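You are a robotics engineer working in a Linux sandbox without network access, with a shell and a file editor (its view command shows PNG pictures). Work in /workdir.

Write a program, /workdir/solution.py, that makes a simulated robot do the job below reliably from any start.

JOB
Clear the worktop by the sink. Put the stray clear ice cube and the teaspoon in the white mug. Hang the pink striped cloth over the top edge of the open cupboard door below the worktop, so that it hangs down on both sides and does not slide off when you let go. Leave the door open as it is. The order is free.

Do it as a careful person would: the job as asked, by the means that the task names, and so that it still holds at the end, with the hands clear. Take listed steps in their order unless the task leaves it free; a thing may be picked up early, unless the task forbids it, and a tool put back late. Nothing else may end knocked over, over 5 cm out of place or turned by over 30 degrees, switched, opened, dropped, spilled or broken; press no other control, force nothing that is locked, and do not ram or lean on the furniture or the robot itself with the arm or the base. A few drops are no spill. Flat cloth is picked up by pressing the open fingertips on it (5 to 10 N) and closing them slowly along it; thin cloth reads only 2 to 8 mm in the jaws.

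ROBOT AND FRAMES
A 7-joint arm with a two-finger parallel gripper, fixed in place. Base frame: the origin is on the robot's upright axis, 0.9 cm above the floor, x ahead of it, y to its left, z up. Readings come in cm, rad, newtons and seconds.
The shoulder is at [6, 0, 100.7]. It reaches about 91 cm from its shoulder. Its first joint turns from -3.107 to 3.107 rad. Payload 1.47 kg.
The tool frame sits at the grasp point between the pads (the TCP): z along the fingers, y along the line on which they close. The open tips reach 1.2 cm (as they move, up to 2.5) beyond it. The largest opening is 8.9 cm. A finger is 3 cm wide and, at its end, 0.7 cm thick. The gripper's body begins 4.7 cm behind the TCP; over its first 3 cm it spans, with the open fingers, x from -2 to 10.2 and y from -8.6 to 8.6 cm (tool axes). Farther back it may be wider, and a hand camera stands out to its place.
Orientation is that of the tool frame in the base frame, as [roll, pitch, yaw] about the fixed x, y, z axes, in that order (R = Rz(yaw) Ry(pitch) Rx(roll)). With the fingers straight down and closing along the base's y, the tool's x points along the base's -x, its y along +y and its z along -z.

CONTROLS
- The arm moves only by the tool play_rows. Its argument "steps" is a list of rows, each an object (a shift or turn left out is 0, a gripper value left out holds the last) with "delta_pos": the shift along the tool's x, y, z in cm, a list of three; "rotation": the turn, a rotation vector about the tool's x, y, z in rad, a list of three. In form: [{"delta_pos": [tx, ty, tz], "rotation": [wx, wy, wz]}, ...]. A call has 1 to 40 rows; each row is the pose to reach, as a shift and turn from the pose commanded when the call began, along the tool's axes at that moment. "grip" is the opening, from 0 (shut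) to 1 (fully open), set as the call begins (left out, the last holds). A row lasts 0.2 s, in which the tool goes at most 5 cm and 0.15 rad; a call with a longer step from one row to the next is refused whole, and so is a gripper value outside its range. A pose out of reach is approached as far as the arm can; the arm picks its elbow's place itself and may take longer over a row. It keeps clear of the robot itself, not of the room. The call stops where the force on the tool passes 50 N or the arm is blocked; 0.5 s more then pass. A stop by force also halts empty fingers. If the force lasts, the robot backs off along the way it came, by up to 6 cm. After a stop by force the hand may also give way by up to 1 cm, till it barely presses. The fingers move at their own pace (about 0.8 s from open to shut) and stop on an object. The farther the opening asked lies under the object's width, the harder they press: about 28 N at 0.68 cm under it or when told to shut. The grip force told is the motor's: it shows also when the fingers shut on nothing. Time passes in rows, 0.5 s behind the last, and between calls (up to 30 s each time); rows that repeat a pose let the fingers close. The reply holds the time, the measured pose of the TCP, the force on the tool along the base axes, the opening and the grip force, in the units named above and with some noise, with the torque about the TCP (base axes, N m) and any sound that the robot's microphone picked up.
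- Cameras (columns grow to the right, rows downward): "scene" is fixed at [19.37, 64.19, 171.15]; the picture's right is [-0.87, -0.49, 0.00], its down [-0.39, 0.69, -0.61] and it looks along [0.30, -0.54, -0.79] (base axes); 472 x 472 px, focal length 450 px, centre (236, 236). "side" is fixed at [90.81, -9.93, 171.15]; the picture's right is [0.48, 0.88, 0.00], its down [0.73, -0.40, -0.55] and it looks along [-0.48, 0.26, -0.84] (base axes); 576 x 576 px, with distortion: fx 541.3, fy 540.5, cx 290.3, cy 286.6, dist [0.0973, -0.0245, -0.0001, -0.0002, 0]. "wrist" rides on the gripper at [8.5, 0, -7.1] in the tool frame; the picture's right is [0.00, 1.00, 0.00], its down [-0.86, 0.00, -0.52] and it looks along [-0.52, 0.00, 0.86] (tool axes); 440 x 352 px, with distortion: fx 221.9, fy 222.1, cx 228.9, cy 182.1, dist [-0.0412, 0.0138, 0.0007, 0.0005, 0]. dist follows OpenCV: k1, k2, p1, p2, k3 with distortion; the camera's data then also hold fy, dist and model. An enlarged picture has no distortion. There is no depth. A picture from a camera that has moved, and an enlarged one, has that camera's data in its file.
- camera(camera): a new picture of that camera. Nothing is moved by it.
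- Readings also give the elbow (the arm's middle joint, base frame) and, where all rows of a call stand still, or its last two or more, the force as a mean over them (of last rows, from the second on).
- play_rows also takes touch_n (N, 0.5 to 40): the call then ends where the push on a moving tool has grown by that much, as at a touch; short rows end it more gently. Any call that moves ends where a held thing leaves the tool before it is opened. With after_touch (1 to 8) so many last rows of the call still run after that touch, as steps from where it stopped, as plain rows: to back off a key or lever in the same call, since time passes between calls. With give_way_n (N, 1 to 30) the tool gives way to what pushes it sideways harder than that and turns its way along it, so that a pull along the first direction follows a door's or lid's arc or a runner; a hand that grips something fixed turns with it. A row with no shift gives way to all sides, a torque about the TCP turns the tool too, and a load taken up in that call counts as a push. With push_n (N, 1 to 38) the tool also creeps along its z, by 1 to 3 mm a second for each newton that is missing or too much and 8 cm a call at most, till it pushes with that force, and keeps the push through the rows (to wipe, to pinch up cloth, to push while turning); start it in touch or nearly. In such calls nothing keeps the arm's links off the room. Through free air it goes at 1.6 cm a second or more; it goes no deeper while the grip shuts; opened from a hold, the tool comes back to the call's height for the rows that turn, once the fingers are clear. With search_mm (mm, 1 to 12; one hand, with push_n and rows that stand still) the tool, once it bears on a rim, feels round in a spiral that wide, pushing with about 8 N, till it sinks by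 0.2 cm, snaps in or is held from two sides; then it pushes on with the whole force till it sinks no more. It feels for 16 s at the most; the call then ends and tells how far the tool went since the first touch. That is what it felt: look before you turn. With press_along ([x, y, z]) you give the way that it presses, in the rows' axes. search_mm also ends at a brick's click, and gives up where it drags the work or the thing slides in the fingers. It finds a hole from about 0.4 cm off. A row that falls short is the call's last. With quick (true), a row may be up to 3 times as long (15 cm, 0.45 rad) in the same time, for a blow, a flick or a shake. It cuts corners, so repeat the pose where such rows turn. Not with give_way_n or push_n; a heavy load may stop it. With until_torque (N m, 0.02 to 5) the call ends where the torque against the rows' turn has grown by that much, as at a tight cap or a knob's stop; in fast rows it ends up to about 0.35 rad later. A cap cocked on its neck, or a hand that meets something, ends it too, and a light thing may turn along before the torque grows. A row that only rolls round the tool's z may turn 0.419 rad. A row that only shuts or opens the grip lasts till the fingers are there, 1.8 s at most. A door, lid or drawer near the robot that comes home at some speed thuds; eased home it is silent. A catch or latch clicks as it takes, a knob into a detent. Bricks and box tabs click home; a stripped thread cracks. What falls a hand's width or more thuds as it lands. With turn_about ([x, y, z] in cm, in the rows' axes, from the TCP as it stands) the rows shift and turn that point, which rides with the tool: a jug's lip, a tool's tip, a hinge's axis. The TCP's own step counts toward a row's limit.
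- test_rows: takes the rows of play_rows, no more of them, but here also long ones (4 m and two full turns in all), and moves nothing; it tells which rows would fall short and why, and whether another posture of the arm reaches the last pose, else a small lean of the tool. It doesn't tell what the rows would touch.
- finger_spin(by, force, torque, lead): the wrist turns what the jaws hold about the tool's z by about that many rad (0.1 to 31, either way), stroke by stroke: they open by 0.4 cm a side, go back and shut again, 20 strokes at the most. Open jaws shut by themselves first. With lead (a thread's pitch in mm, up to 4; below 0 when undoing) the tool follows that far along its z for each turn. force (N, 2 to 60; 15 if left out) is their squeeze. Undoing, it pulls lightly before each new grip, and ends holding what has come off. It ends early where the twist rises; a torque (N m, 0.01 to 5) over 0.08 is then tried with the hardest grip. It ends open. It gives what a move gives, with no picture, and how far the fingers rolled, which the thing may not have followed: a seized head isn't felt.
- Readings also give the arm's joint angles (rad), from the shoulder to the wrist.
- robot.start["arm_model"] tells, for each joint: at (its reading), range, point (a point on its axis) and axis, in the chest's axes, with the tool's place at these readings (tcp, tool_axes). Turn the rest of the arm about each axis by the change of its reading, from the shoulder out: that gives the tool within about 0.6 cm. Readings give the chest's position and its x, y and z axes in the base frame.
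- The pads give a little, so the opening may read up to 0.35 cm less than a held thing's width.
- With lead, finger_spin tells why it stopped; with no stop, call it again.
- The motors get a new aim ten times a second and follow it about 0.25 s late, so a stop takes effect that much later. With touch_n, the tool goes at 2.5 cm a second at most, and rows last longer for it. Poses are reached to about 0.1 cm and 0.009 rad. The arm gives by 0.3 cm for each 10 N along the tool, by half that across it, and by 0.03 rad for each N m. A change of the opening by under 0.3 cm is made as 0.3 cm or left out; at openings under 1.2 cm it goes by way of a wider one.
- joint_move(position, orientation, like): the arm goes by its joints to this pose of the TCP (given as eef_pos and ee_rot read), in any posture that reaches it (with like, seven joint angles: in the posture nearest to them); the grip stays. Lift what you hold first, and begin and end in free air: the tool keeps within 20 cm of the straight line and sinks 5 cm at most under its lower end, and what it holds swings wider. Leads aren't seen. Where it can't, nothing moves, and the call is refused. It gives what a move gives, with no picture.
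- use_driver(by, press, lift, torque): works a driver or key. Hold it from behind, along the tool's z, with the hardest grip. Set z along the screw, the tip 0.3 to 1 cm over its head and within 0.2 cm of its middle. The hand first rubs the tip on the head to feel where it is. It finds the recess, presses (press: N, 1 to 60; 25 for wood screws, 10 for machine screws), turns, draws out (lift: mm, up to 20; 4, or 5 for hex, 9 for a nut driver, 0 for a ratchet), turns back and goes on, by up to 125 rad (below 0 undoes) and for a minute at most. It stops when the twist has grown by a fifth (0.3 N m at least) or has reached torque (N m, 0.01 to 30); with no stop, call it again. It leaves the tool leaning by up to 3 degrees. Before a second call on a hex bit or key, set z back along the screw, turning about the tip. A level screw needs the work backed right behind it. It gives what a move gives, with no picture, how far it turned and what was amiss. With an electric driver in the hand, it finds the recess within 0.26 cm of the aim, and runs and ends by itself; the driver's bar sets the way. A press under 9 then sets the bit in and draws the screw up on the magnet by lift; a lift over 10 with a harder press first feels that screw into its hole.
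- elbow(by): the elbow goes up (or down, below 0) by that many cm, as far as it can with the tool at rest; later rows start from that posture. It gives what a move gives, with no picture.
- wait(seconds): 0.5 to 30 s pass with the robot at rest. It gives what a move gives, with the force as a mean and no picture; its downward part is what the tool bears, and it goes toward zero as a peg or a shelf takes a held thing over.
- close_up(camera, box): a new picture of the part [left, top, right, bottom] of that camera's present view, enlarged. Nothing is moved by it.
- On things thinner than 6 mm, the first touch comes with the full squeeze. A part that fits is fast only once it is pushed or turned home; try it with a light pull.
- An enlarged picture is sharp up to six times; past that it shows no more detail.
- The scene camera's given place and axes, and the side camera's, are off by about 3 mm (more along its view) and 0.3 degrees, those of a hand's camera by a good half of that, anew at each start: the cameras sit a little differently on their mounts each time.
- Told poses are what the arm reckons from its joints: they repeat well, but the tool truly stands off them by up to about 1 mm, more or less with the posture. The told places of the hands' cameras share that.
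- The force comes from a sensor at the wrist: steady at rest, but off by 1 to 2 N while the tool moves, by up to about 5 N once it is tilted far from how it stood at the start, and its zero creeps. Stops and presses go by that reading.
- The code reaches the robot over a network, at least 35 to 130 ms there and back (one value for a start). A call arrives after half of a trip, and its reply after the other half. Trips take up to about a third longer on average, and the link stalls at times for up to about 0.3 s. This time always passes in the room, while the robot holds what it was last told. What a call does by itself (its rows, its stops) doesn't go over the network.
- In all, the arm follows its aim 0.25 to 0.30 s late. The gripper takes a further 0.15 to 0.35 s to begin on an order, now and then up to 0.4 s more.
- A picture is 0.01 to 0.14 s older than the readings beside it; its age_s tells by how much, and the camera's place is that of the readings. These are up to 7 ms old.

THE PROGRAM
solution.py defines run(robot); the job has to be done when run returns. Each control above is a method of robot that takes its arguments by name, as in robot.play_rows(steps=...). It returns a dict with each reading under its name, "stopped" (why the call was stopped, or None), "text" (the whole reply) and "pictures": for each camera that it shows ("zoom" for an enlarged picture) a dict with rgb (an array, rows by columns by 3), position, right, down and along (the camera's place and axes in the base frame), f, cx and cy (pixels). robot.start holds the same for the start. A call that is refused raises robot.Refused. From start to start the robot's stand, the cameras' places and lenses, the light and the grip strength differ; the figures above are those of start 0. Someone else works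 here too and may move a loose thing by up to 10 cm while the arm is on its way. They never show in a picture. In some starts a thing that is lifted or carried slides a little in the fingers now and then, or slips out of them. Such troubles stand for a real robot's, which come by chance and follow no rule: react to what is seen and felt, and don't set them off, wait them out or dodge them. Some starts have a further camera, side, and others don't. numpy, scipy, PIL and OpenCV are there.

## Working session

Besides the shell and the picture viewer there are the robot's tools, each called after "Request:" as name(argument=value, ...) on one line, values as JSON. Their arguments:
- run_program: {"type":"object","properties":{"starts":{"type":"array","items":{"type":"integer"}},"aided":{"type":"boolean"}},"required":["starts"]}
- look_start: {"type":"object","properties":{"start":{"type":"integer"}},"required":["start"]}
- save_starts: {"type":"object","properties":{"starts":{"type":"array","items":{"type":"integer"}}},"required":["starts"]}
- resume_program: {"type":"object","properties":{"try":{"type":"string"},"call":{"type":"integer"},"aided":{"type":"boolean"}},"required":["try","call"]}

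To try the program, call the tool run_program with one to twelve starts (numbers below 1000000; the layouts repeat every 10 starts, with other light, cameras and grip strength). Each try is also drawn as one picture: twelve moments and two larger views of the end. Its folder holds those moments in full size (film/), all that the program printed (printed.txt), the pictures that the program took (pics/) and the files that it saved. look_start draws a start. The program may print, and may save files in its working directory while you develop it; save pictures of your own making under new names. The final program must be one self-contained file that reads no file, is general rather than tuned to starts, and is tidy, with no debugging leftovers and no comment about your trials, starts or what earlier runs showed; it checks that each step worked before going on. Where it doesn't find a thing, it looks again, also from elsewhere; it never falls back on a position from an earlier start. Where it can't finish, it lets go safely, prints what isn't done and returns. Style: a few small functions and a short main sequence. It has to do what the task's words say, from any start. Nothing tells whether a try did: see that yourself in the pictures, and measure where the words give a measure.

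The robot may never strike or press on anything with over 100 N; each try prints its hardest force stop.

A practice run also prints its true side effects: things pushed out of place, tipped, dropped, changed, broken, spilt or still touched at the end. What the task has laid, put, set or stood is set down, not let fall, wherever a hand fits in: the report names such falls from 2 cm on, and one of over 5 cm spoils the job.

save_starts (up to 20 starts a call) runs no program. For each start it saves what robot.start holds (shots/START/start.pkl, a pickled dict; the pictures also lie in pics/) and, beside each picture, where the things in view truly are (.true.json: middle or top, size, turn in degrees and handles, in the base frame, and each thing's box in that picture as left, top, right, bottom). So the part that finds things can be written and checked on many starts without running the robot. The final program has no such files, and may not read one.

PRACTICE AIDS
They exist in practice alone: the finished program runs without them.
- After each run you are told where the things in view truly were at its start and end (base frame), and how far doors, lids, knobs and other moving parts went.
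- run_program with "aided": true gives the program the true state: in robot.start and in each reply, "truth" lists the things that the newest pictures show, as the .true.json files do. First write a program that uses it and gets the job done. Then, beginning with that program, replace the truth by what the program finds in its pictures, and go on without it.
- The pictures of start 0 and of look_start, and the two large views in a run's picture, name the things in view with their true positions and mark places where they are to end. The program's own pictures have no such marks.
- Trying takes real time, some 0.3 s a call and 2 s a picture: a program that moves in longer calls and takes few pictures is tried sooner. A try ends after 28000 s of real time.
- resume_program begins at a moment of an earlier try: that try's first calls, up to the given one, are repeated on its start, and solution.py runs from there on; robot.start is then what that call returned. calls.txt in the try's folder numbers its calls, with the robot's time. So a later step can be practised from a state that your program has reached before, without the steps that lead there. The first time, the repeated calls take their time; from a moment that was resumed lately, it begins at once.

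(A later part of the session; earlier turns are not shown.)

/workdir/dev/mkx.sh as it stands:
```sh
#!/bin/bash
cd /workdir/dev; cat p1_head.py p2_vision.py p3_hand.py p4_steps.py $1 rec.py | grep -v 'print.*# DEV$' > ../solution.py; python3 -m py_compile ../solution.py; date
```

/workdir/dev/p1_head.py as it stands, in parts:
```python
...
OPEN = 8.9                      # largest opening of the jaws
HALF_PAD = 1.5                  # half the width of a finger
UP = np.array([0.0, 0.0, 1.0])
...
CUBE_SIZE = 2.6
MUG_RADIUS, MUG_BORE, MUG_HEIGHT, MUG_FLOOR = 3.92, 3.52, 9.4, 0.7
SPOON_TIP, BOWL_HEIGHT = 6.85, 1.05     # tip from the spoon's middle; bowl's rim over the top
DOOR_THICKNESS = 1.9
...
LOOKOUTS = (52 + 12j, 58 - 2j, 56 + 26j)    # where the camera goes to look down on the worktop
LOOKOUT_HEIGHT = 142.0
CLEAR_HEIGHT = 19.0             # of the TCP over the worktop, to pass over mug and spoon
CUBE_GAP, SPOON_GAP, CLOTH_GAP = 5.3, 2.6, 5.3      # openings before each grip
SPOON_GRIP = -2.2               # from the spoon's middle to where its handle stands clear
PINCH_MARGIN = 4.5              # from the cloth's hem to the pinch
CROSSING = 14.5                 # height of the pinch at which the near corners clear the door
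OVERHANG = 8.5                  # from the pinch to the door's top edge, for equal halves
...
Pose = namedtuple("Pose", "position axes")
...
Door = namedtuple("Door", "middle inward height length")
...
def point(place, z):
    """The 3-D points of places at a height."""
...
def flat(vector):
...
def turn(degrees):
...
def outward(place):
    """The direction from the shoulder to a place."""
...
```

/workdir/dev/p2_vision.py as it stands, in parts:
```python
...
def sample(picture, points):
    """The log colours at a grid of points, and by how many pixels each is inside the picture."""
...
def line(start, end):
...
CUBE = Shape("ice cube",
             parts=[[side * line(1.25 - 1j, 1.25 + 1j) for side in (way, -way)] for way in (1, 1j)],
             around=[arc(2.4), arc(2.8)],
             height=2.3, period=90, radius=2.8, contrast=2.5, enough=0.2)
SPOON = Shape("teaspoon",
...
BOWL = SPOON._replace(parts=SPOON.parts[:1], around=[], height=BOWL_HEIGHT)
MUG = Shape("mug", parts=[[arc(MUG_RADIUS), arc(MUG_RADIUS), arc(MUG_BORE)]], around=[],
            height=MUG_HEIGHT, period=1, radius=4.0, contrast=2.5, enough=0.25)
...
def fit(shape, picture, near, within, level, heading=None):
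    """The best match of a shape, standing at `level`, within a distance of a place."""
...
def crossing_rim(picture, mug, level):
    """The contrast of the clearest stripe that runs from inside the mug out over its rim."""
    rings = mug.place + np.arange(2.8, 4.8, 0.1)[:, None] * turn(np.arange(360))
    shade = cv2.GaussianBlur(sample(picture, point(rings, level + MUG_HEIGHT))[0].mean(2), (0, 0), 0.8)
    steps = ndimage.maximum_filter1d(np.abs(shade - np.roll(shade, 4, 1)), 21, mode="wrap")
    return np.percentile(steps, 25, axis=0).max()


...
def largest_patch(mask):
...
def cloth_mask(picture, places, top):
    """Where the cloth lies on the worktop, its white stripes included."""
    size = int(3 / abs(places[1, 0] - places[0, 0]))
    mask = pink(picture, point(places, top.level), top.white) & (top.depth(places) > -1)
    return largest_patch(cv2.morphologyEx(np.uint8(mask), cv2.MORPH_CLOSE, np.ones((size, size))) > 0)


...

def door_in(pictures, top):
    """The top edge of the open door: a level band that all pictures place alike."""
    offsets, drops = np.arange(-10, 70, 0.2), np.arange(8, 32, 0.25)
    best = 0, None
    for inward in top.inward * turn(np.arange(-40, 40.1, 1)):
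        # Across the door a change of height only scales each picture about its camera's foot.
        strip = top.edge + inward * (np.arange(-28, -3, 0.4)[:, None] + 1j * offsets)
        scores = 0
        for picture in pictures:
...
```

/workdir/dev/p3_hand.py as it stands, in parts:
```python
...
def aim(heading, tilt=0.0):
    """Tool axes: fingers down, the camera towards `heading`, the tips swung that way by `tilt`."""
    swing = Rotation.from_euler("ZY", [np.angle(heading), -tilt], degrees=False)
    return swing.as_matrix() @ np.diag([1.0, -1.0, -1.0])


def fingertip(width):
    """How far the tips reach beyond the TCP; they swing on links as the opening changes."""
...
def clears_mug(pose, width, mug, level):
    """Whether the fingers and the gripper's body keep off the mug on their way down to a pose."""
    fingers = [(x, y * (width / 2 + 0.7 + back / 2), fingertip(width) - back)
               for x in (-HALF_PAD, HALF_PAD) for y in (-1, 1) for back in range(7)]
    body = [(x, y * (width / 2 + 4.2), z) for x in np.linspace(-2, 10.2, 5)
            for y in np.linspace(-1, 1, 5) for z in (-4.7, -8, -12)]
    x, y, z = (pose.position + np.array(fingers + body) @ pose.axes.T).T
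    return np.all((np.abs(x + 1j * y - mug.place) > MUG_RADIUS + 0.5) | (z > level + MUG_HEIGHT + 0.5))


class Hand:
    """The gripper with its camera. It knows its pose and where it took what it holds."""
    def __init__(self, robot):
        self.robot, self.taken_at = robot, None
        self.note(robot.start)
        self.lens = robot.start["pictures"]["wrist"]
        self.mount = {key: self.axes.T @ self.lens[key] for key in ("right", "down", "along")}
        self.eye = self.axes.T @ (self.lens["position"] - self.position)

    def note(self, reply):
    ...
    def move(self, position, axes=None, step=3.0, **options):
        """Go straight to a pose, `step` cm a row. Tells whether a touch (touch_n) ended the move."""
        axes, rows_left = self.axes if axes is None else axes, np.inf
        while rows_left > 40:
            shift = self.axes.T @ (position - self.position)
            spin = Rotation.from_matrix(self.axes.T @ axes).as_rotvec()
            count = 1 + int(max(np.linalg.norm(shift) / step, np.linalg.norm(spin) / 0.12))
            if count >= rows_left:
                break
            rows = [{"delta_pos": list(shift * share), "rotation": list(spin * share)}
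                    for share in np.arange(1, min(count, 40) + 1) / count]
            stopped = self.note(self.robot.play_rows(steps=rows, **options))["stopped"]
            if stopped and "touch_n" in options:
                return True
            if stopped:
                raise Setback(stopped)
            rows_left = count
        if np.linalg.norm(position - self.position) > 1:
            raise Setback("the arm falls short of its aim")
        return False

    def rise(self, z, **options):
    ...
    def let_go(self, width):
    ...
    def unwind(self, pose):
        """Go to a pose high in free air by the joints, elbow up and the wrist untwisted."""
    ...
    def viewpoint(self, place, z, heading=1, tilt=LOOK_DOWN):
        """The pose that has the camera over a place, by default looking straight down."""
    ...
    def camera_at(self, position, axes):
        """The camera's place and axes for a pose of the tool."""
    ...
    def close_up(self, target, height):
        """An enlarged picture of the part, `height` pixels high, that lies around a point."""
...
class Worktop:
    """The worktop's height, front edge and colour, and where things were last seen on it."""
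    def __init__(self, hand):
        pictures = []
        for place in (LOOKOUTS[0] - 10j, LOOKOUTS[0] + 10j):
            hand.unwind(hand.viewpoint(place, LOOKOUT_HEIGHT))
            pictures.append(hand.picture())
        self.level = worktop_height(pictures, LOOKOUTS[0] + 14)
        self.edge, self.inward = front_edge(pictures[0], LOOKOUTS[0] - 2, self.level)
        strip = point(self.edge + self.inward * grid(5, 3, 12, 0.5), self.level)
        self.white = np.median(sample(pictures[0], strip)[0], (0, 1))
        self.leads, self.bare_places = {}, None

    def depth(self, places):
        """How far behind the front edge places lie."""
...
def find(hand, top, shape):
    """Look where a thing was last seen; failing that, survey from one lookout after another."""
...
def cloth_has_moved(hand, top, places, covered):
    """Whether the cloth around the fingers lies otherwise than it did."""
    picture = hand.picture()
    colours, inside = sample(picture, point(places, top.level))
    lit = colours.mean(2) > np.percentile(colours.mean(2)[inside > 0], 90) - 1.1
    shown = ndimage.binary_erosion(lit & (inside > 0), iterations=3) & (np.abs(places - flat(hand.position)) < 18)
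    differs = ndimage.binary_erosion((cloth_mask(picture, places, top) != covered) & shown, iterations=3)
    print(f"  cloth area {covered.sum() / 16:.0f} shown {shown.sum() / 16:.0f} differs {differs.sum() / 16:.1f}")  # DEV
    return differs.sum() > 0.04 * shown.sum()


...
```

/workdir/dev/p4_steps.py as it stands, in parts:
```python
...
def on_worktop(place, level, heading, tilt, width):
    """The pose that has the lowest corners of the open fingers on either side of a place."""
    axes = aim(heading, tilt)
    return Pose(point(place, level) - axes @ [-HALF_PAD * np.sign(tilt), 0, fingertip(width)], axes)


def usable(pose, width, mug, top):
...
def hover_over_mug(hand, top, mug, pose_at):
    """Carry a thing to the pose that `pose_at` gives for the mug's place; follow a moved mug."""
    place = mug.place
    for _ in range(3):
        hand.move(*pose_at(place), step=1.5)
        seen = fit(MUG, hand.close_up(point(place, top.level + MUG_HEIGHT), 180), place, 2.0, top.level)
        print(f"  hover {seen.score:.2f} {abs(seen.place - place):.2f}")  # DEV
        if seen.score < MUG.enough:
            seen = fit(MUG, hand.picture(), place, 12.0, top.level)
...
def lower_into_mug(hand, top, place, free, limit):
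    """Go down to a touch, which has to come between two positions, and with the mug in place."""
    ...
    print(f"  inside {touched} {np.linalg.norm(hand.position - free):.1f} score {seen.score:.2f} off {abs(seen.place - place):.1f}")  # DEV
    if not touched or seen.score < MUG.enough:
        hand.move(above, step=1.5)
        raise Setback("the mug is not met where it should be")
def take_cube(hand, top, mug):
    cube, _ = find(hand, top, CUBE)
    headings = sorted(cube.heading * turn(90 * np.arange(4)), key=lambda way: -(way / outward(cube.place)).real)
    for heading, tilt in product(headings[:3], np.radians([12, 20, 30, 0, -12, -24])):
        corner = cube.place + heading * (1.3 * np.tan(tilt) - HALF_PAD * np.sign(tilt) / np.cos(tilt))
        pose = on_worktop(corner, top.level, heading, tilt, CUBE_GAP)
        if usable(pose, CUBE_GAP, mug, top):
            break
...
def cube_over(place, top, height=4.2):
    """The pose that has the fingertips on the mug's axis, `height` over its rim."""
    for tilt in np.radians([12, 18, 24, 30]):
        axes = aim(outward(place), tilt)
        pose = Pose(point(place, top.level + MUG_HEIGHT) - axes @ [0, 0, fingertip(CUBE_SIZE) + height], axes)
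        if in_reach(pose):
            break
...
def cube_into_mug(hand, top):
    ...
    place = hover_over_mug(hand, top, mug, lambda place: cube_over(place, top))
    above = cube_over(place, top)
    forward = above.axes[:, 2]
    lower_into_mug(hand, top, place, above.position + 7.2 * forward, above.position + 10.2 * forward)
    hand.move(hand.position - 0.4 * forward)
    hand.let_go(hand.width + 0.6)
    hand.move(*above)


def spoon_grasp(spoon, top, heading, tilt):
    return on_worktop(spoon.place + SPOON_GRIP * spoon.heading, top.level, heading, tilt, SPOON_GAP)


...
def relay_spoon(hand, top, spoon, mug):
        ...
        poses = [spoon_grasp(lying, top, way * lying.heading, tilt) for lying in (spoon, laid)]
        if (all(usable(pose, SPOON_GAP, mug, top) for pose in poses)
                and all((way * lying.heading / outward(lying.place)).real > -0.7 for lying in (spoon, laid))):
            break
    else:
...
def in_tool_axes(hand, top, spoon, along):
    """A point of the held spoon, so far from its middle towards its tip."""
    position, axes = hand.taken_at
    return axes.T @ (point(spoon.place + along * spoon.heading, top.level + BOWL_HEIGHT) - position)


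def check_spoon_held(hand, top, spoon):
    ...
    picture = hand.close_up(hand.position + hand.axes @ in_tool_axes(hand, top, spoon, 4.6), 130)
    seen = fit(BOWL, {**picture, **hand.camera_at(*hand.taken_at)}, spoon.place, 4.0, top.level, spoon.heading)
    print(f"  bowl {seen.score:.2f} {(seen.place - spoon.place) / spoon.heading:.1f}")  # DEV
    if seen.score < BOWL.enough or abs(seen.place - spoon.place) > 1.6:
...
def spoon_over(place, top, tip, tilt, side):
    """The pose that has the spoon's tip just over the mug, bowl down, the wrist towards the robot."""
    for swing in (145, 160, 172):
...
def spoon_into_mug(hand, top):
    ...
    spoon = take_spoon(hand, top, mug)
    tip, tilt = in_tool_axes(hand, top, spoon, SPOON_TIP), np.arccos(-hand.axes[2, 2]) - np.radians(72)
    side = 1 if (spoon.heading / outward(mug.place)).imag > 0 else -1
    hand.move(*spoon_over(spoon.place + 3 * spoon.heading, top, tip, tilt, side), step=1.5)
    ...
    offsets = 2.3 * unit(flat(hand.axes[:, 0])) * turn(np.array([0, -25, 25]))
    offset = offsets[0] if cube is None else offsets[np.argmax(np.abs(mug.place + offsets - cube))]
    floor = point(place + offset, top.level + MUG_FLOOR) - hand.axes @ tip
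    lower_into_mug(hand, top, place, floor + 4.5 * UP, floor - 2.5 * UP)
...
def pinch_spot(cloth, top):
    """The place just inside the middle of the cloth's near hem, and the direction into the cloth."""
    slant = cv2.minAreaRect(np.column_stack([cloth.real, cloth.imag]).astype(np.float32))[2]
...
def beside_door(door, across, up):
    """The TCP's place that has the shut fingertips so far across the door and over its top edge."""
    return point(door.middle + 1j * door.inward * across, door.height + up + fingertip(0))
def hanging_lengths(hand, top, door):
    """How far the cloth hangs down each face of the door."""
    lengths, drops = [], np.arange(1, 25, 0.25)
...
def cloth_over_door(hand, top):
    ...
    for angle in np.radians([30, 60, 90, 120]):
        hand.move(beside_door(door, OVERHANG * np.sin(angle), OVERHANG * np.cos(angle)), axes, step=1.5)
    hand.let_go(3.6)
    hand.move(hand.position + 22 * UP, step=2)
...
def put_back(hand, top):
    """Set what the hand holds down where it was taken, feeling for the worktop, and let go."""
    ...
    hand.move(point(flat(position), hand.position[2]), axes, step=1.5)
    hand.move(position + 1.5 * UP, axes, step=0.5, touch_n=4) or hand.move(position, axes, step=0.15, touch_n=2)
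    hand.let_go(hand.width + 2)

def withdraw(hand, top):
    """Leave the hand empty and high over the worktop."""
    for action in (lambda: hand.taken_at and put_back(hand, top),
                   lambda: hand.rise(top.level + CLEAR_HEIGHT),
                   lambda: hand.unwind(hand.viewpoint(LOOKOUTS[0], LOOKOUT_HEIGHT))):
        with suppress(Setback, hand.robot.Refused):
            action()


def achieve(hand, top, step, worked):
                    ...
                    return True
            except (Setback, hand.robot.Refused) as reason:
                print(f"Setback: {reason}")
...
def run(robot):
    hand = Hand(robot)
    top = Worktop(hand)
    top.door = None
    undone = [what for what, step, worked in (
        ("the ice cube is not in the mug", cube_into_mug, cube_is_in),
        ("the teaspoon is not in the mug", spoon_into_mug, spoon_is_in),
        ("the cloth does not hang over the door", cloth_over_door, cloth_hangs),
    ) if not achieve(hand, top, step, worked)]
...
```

```bash
cd /workdir; python3 - <<'E'
import json,glob
for s in range(10):
    f=glob.glob(f'shots/{s}/**/*scene*.true.json',recursive=True)
    d=json.load(open(f[0]))
    things=d if isinstance(d,list) else d.get('things',d)
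    print(s,[(t['name'][:8],t.get('centre') or t.get('top'),t.get('yaw')) for t in things])
E
grep -h "take_cloth {'touch_n': 4}" runs/010_start3*/trace.txt | awk 'NR%2==0' | cut -c1-150
```

```text
0 [('ice cube', [71.4, 14.1, 91.4], -4.0), ('mug', [62.7, 32.6, 94.9], 86.0), ('teaspoon', [59.4, 15.0, 90.8], -4.0), ('bar clot', [72.5, -10.1, 90.2], None)]
1 [('ice cube', [67.4, 17.3, 92.8], -1.0), ('mug', [57.6, 35.2, 96.3], 89.0), ('teaspoon', [55.4, 17.4, 92.3], -1.0), ('bar clot', [70.1, -6.8, 91.6], None)]
2 [('ice cube', [71.5, 11.3, 92.2], -4.0), ('mug', [62.6, 29.6, 95.6], 86.0), ('teaspoon', [59.5, 12.0, 91.6], -4.0), ('bar clot', [72.9, -13.0, 91.0], None)]
3 [('ice cube', [68.5, 20.6, 92.3], 3.0), ('mug', [57.7, 37.9, 95.7], 93.0), ('teaspoon', [56.5, 20.0, 91.7], 3.0), ('bar clot', [72.5, -3.4, 91.1], None)]
4 [('ice cube', [67.1, 9.7, 92.7], -5.0), ('mug', [58.6, 28.3, 96.1], 85.0), ('teaspoon', [55.2, 10.7, 92.1], -5.0), ('bar clot', [68.0, -14.6, 91.4], None)]
5 [('ice cube', [68.9, 18.3, 91.8], 5.0), ('mug', [57.4, 35.1, 95.3], 95.0), ('teaspoon', [57.0, 17.2, 91.2], 5.0), ('bar clot', [73.9, -5.5, 90.6], None)]
6 [('ice cube', [72.1, 12.0, 92.4], -5.0), ('mug', [63.8, 30.7, 95.9], 85.0), ('teaspoon', [60.1, 13.1, 91.9], -5.0), ('bar clot', [72.8, -12.2, 91.2], None)]
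7 [('ice cube', [65.9, 15.9, 91.4], 0.0), ('mug', [55.9, 33.7, 94.9], 90.0), ('teaspoon', [53.9, 15.9, 90.9], 0.0), ('bar clot', [68.9, -8.2, 90.2], None)]
8 [('ice cube', [65.3, 20.1, 92.3], 4.0), ('mug', [54.1, 37.2, 95.7], 94.0), ('teaspoon', [53.3, 19.3, 91.7], 4.0), ('bar clot', [69.8, -3.7, 91.0], None)]
9 [('ice cube', [70.0, 11.4, 91.6], -7.0), ('mug', [62.2, 30.2, 95.1], 83.0), ('teaspoon', [58.1, 12.8, 91.0], -7.0), ('bar clot', [69.9, -12.9, 90.4], None)]
```

View /workdir/start0/pics/000_scene.png

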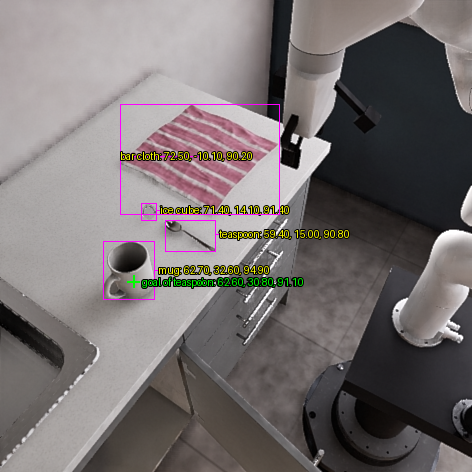

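```bash
cd /workdir/dev; mkdir -p old1; cp p?_*.py old1/
python3 - <<'E'
import re
def sub(fn, pairs):
    s=open(fn).read()
    for a,b in pairs:
        assert s.count(a)==1,(fn,a,s.count(a))
        s=s.replace(a,b)
    open(fn,'w').write(s)

sub('p2_vision.py',[
('''             parts=[[side * line(1.25 - 1j, 1.25 + 1j) for side in (way, -way)] for way in (1, 1j)],
''','''             parts=[[side * line(1.25 - 1j, 1.25 + 1j) for side in (way, -way)]
                    for way in (1, 1j)],
'''),
('''    shade = cv2.GaussianBlur(sample(picture, point(rings, level + MUG_HEIGHT))[0].mean(2), (0, 0), 0.8)
''','''    colours, _ = sample(picture, point(rings, level + MUG_HEIGHT))
    shade = cv2.GaussianBlur(colours.mean(2), (0, 0), 0.8)
'''),
('''    return largest_patch(cv2.morphologyEx(np.uint8(mask), cv2.MORPH_CLOSE, np.ones((size, size))) > 0)
''','''    closed = cv2.morphologyEx(np.uint8(mask), cv2.MORPH_CLOSE, np.ones((size, size)))
    return largest_patch(closed > 0)
'''),
])
s=open('p2_vision.py').read()
i=s.index('def door_in(')
s=s[:i]+'''def door_band(pictures, top, inward):
    """The level band along `inward` that the pictures place most alike: score, a place, height."""
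    offsets, drops = np.arange(-10, 70, 0.2), np.arange(8, 32, 0.25)
    strip = top.edge + inward * (np.arange(-28, -3, 0.4)[:, None] + 1j * offsets)
    level, scores = top.level - drops.mean(), 0
    for picture in pictures:
        colours, inside = sample(picture, point(strip, level))
        slope = np.clip(np.gradient(colours.mean(2), axis=1), -0.05, 0.05) * (inside > 2)
        profile = np.tanh(np.abs(slope.mean(0)) / 0.02)
        # Across the band a change of height only scales the picture about its camera's foot.
        foot, z = ((flat(picture["position"]) - top.edge) / inward).imag, picture["position"][2]
        scale = ((z - level) / (z - top.level + drops))[:, None]
        for side in (-0.5, 0.5):
            shown_at = foot + (offsets + side * DOOR_THICKNESS - foot) * scale
            scores += np.interp(shown_at, offsets, profile) / (2 * len(pictures))
    drop, offset = np.unravel_index(scores.argmax(), scores.shape)
    return scores.max(), top.edge + 1j * inward * offsets[offset], top.level - drops[drop]


def door_in(pictures, top):
    """The top edge of the open door, and how clearly it shows."""
    bands = {way: door_band(pictures, top, way) for way in top.inward * turn(np.arange(-40, 41))}
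    inward = max(bands, key=lambda way: bands[way][0])
    score, root, height = bands[inward]
    root -= inward * top.depth(root) / (inward / top.inward).real
    lengths, shown = np.arange(0, 55, 0.25), 0
    band = point(root - inward * (lengths[:, None] + 1j * np.arange(-1.4, 1.41, 0.2)), height)
    for picture in pictures:
        slope = np.gradient(cv2.blur(sample(picture, band)[0].mean(2), (1, 9)), axis=1)
        sides = [np.abs(half).max(1) for half in (slope[:, :5], slope[:, -5:])]
        shown += np.mean(np.tanh(np.array(sides) / 0.04), 0) / len(pictures)
    length = lengths[np.argmax(np.cumsum(shown - 0.6))]
    return Door(root - inward * length / 2, inward, height, length), score


'''
open('p2_vision.py','w').write(s)

sub('p3_hand.py',[
(', -tilt], degrees=False)',', -tilt])'),
('''    return np.all((np.abs(x + 1j * y - mug.place) > MUG_RADIUS + 0.5) | (z > level + MUG_HEIGHT + 0.5))
''','''    beside = np.abs(x + 1j * y - mug.place) > MUG_RADIUS + 0.5
    return np.all(beside | (z > level + MUG_HEIGHT + 0.5))
'''),
('''"""Whether the fingers and the gripper's body keep off the mug on their way down to a pose."""''',
 '''"""Whether the fingers and the gripper's body keep off the mug on the way down to a pose."""'''),
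('''"""Go straight to a pose, `step` cm a row. Tells whether a touch (touch_n) ended the move."""''',
 '''"""Go straight to a pose, `step` cm a row. Tells whether a touch (touch_n) ended it."""'''),
('self.leads, self.bare_places = {}, None','self.leads, self.bare_places, self.door = {}, None, None'),
('''    shown = ndimage.binary_erosion(lit & (inside > 0), iterations=3) & (np.abs(places - flat(hand.position)) < 18)
    differs = ndimage.binary_erosion((cloth_mask(picture, places, top) != covered) & shown, iterations=3)
''','''    near = np.abs(places - flat(hand.position)) < 18
    shown = ndimage.binary_erosion(lit & (inside > 0), iterations=3) & near
    differs = (cloth_mask(picture, places, top) != covered) & shown
    differs = ndimage.binary_erosion(differs, iterations=3)
'''),
])

sub('p4_steps.py',[
('''    return Pose(point(place, level) - axes @ [-HALF_PAD * np.sign(tilt), 0, fingertip(width)], axes)
''','''    corner = [-HALF_PAD * np.sign(tilt), 0, fingertip(width)]
    return Pose(point(place, level) - axes @ corner, axes)
'''),
('''        seen = fit(MUG, hand.close_up(point(place, top.level + MUG_HEIGHT), 180), place, 2.0, top.level)
''','''        picture = hand.close_up(point(place, top.level + MUG_HEIGHT), 180)
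        seen = fit(MUG, picture, place, 2.0, top.level)
'''),
('''    if not touched or seen.score < MUG.enough:
''','''    if not touched or seen.score < 0.75 * MUG.enough or abs(seen.place - place) > 1.8:
'''),
('''    cube, _ = find(hand, top, CUBE)
    headings = sorted(cube.heading * turn(90 * np.arange(4)), key=lambda way: -(way / outward(cube.place)).real)
    for heading, tilt in product(headings[:3], np.radians([12, 20, 30, 0, -12, -24])):
        corner = cube.place + heading * (1.3 * np.tan(tilt) - HALF_PAD * np.sign(tilt) / np.cos(tilt))
        pose = on_worktop(corner, top.level, heading, tilt, CUBE_GAP)
''','''    """Grip the cube by two faces, with the very ends of the fingers, and lift it."""
    cube, _ = find(hand, top, CUBE)
    headings = sorted(cube.heading * turn(90 * np.arange(4)),
                      key=lambda way: -(way / outward(cube.place)).real)
    for heading, tilt in product(headings[:3], np.radians([12, 20, 30, 0, -12, -24])):
        ahead = CUBE_SIZE / 2 * np.tan(tilt) - HALF_PAD * np.sign(tilt) / np.cos(tilt)
        pose = on_worktop(cube.place + ahead * heading, top.level, heading, tilt, CUBE_GAP)
'''),
('''    for tilt in np.radians([12, 18, 24, 30]):
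        axes = aim(outward(place), tilt)
        pose = Pose(point(place, top.level + MUG_HEIGHT) - axes @ [0, 0, fingertip(CUBE_SIZE) + height], axes)
''','''    rim = point(place, top.level + MUG_HEIGHT)
    for tilt in np.radians([12, 18, 24, 30]):
        axes = aim(outward(place), tilt)
        pose = Pose(rim - axes @ [0, 0, fingertip(CUBE_SIZE) + height], axes)
'''),
('''    above = cube_over(place, top)
    forward = above.axes[:, 2]
    lower_into_mug(hand, top, place, above.position + 7.2 * forward, above.position + 10.2 * forward)
    hand.move(hand.position - 0.4 * forward)
    hand.let_go(hand.width + 0.6)
    hand.move(*above)
''','''    above, axes = cube_over(place, top)
    lower_into_mug(hand, top, place, above + 7.2 * axes[:, 2], above + 10.2 * axes[:, 2])
    hand.move(hand.position - 0.4 * axes[:, 2])
    hand.let_go(hand.width + 0.6)
    hand.move(above, axes)
'''),
('''    return on_worktop(spoon.place + SPOON_GRIP * spoon.heading, top.level, heading, tilt, SPOON_GAP)
''','''    handle = spoon.place + SPOON_GRIP * spoon.heading
    return on_worktop(handle, top.level, heading, tilt, SPOON_GAP)
'''),
('''        if (all(usable(pose, SPOON_GAP, mug, top) for pose in poses)
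                and all((way * lying.heading / outward(lying.place)).real > -0.7 for lying in (spoon, laid))):
''','''        facing = min((way * lying.heading / outward(lying.place)).real for lying in (spoon, laid))
        if facing > -0.7 and all(usable(pose, SPOON_GAP, mug, top) for pose in poses):
'''),
('''    return axes.T @ (point(spoon.place + along * spoon.heading, top.level + BOWL_HEIGHT) - position)
''','''    lay_at = point(spoon.place + along * spoon.heading, top.level + BOWL_HEIGHT)
    return axes.T @ (lay_at - position)
'''),
('''    seen = fit(BOWL, {**picture, **hand.camera_at(*hand.taken_at)}, spoon.place, 4.0, top.level, spoon.heading)
''','''    as_taken = {**picture, **hand.camera_at(*hand.taken_at)}
    seen = fit(BOWL, as_taken, spoon.place, 4.0, top.level, spoon.heading)
'''),
('''"""The pose that has the spoon's tip just over the mug, bowl down, the wrist towards the robot."""''',
 '''"""The pose that has the spoon's tip just over the mug, bowl down, wrist towards the robot."""'''),
('''    tip, tilt = in_tool_axes(hand, top, spoon, SPOON_TIP), np.arccos(-hand.axes[2, 2]) - np.radians(72)
''','''    tip = in_tool_axes(hand, top, spoon, SPOON_TIP)
    tilt = np.arccos(-hand.axes[2, 2]) - SPOON_SLOPE
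'''),
('''    offset = offsets[0] if cube is None else offsets[np.argmax(np.abs(mug.place + offsets - cube))]
''','''    offset = offsets[0 if cube is None else np.argmax(np.abs(mug.place + offsets - cube))]
'''),
('''"""The place just inside the middle of the cloth's near hem, and the direction into the cloth."""''',
 '''"""The place just inside the middle of the cloth's near hem, and the way into the cloth."""'''),
('''"""The TCP's place that has the shut fingertips so far across the door and over its top edge."""''',
 '''"""The TCP's position that has the shut fingertips so far across and over the door's edge."""'''),
('''"""How far the cloth hangs down each face of the door."""''','''"""How far down the cloth shows on each face of the door."""'''),
('''        hand.move(beside_door(door, OVERHANG * np.sin(angle), OVERHANG * np.cos(angle)), axes, step=1.5)
''','''        across, up = OVERHANG * np.sin(angle), OVERHANG * np.cos(angle)
        hand.move(beside_door(door, across, up), axes, step=1.5)
'''),
('''    hand.move(position + 1.5 * UP, axes, step=0.5, touch_n=4) or hand.move(position, axes, step=0.15, touch_n=2)
''','''    if not hand.move(position + 1.5 * UP, axes, step=0.5, touch_n=4):
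        hand.move(position, axes, step=0.15, touch_n=2)
'''),
('''    for action in (lambda: hand.taken_at and put_back(hand, top),
                   lambda: hand.rise(top.level + CLEAR_HEIGHT),
                   lambda: hand.unwind(hand.viewpoint(LOOKOUTS[0], LOOKOUT_HEIGHT))):
        with suppress(Setback, hand.robot.Refused):
            action()
''','''    if hand.taken_at:
        with suppress(*hand.troubles):
            put_back(hand, top)
    with suppress(*hand.troubles):
        hand.rise(top.level + CLEAR_HEIGHT)
        hand.unwind(hand.viewpoint(LOOKOUTS[0], LOOKOUT_HEIGHT))
'''),
('except (Setback, hand.robot.Refused) as reason:','except hand.troubles as reason:'),
('''    top = Worktop(hand)
    top.door = None
''','''    try:
        top = Worktop(hand)
    except hand.troubles as reason:
        print(f"Nothing is done, for the worktop could not be measured: {reason}")
        return
'''),
])
sub('p3_hand.py',[
('''        self.robot, self.taken_at = robot, None
''','''        self.robot, self.taken_at = robot, None
        self.troubles = Setback, robot.Refused
''')])
sub('p1_head.py',[
('''PINCH_MARGIN =''','''SPOON_SLOPE = np.radians(72)    # at which the spoon enters the mug
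PINCH_MARGIN =''')])
E
./mk.sh final; awk 'length>100{print FILENAME": "FNR": "length}' ../solution.py; ./mk.sh; cat mkx.sh; cat x_cloth.py
```

```text
#!/bin/bash
cd /workdir/dev; cat p1_head.py p2_vision.py p3_hand.py p4_steps.py $1 rec.py | grep -v 'print.*# DEV$' > ../solution.py; python3 -m py_compile ../solution.py; date
# ---- cloth experiment ----
def snap(hand, label):
    r = hand.robot; r.label = label
    for name, cam in r.start["pictures"].items():
        if name == "wrist": continue
        u, v = project(cam, hand.position - 14 * UP); n = cam["rgb"].shape[0]; h = int(n * 0.16)
        u, v = np.clip(u, h, n - h), np.clip(v, h, n - h)
        r.close_up(camera=name, box=[int(u - h), int(v - h), int(u + h), int(v + h)])
    r.label = None
def report(hand, door, label):
    t = hand.robot.truth["bar cloth"]
    loc = lambda p: "(%.0f %.0f %.0f)" % (((flat(p) - door.middle) / door.inward).real, ((flat(p) - door.middle) / door.inward).imag, p[2] - door.height)
    print(label, "tip", loc(hand.position - 2.4 * UP), "mid", loc(t["centre"]), *[loc(c) for c in t["own_corners"]], "w", hand.width)
def run(robot):
    import os, re
    m = re.search(r"start(\d+)", os.getcwd()); k = int(m.group(1)) if m else int(robot.start["pictures"]["scene"]["position"][0] * 100)
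    L, H = [(7, 7), (9.5, 14), (7, 14), (12, 14)][k % 4]; print("variant", L, H, bool(m))
    hand = Hand(robot); top = Worktop(hand); door = find_door(hand, top)
    def see(label): snap(hand, label); report(hand, door, label)
    take_cloth(hand, top)
    axes, place = aim(door.inward), flat(hand.position)
    hand.move(point(place - top.inward * (top.depth(place) + 10), top.level + 22), axes, step=2)
    hand.move(beside_door(door, -12, 22), axes, step=2)
    hand.move(beside_door(door, -9, H), axes, step=2)
    hand.move(beside_door(door, 0 if H == L else 4, H), axes, step=1.5)
    for angle in [30, 60, 90, 120]:
        hand.move(beside_door(door, L * np.sin(np.radians(angle)), L * np.cos(np.radians(angle))), axes, step=1.5)
        if angle in (30, 120): see("a%d" % angle)
    hand.let_go(3.6)
    hand.move(hand.position + 22 * UP, step=2)
    hand.robot.wait(seconds=3)
    hanging_lengths(hand, top, door); report(hand, door, "end")
```

```bash
cd /workdir/dev; cat > x_drop.py <<'E'
# ---- fault experiment: each thing is let go once on its way ----
_S = {}
_move = Hand.move
def _faulty(self, position, axes=None, step=3.0, **options):
    import sys
    f = sys._getframe(1); names = []
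    while f: names.append(f.f_code.co_name); f = f.f_back
    kind = "cube" if "cube_into_mug" in names else "spoon" if "spoon_into_mug" in names else "cloth" if "cloth_over_door" in names else None
    if "rng" not in _S:
        rng = _S["rng"] = np.random.default_rng(int(self.robot.start["pictures"]["scene"]["position"][0] * 1000))
        _S.update(cube=rng.integers(1, 3), spoon=rng.integers(1, 4), cloth=2); print("plan", {k: v for k, v in _S.items() if k != "rng"})
    if kind and self.taken_at and "relay_spoon" not in names:
        _S[kind] -= 1
        if _S[kind] == 0:
            share = _S["rng"].uniform(0.3, 1)
            a = self.axes if axes is None else axes
            a = self.axes @ Rotation.from_rotvec(share * Rotation.from_matrix(self.axes.T @ a).as_rotvec()).as_matrix()
            _move(self, self.position + share * (position - self.position), a, step)
            print("DROP", kind, names[0], round(share, 2), self.position.round(1))
            self.robot.play_rows(steps=[{}] * 5, grip=min(1, (self.width + 3) / OPEN))
            self.note(self.robot.play_rows(steps=[{}], grip=0))
    return _move(self, position, axes, step, **options)
Hand.move = _faulty
E
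cat > mkx.sh <<'E'
#!/bin/bash
cd /workdir/dev; cat p1_head.py p2_vision.py p3_hand.py p4_steps.py $1 rec.py > ../solution.py; python3 -m py_compile ../solution.py; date
E
./mkx.sh x_drop.py
```

```text
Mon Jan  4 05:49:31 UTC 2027
```

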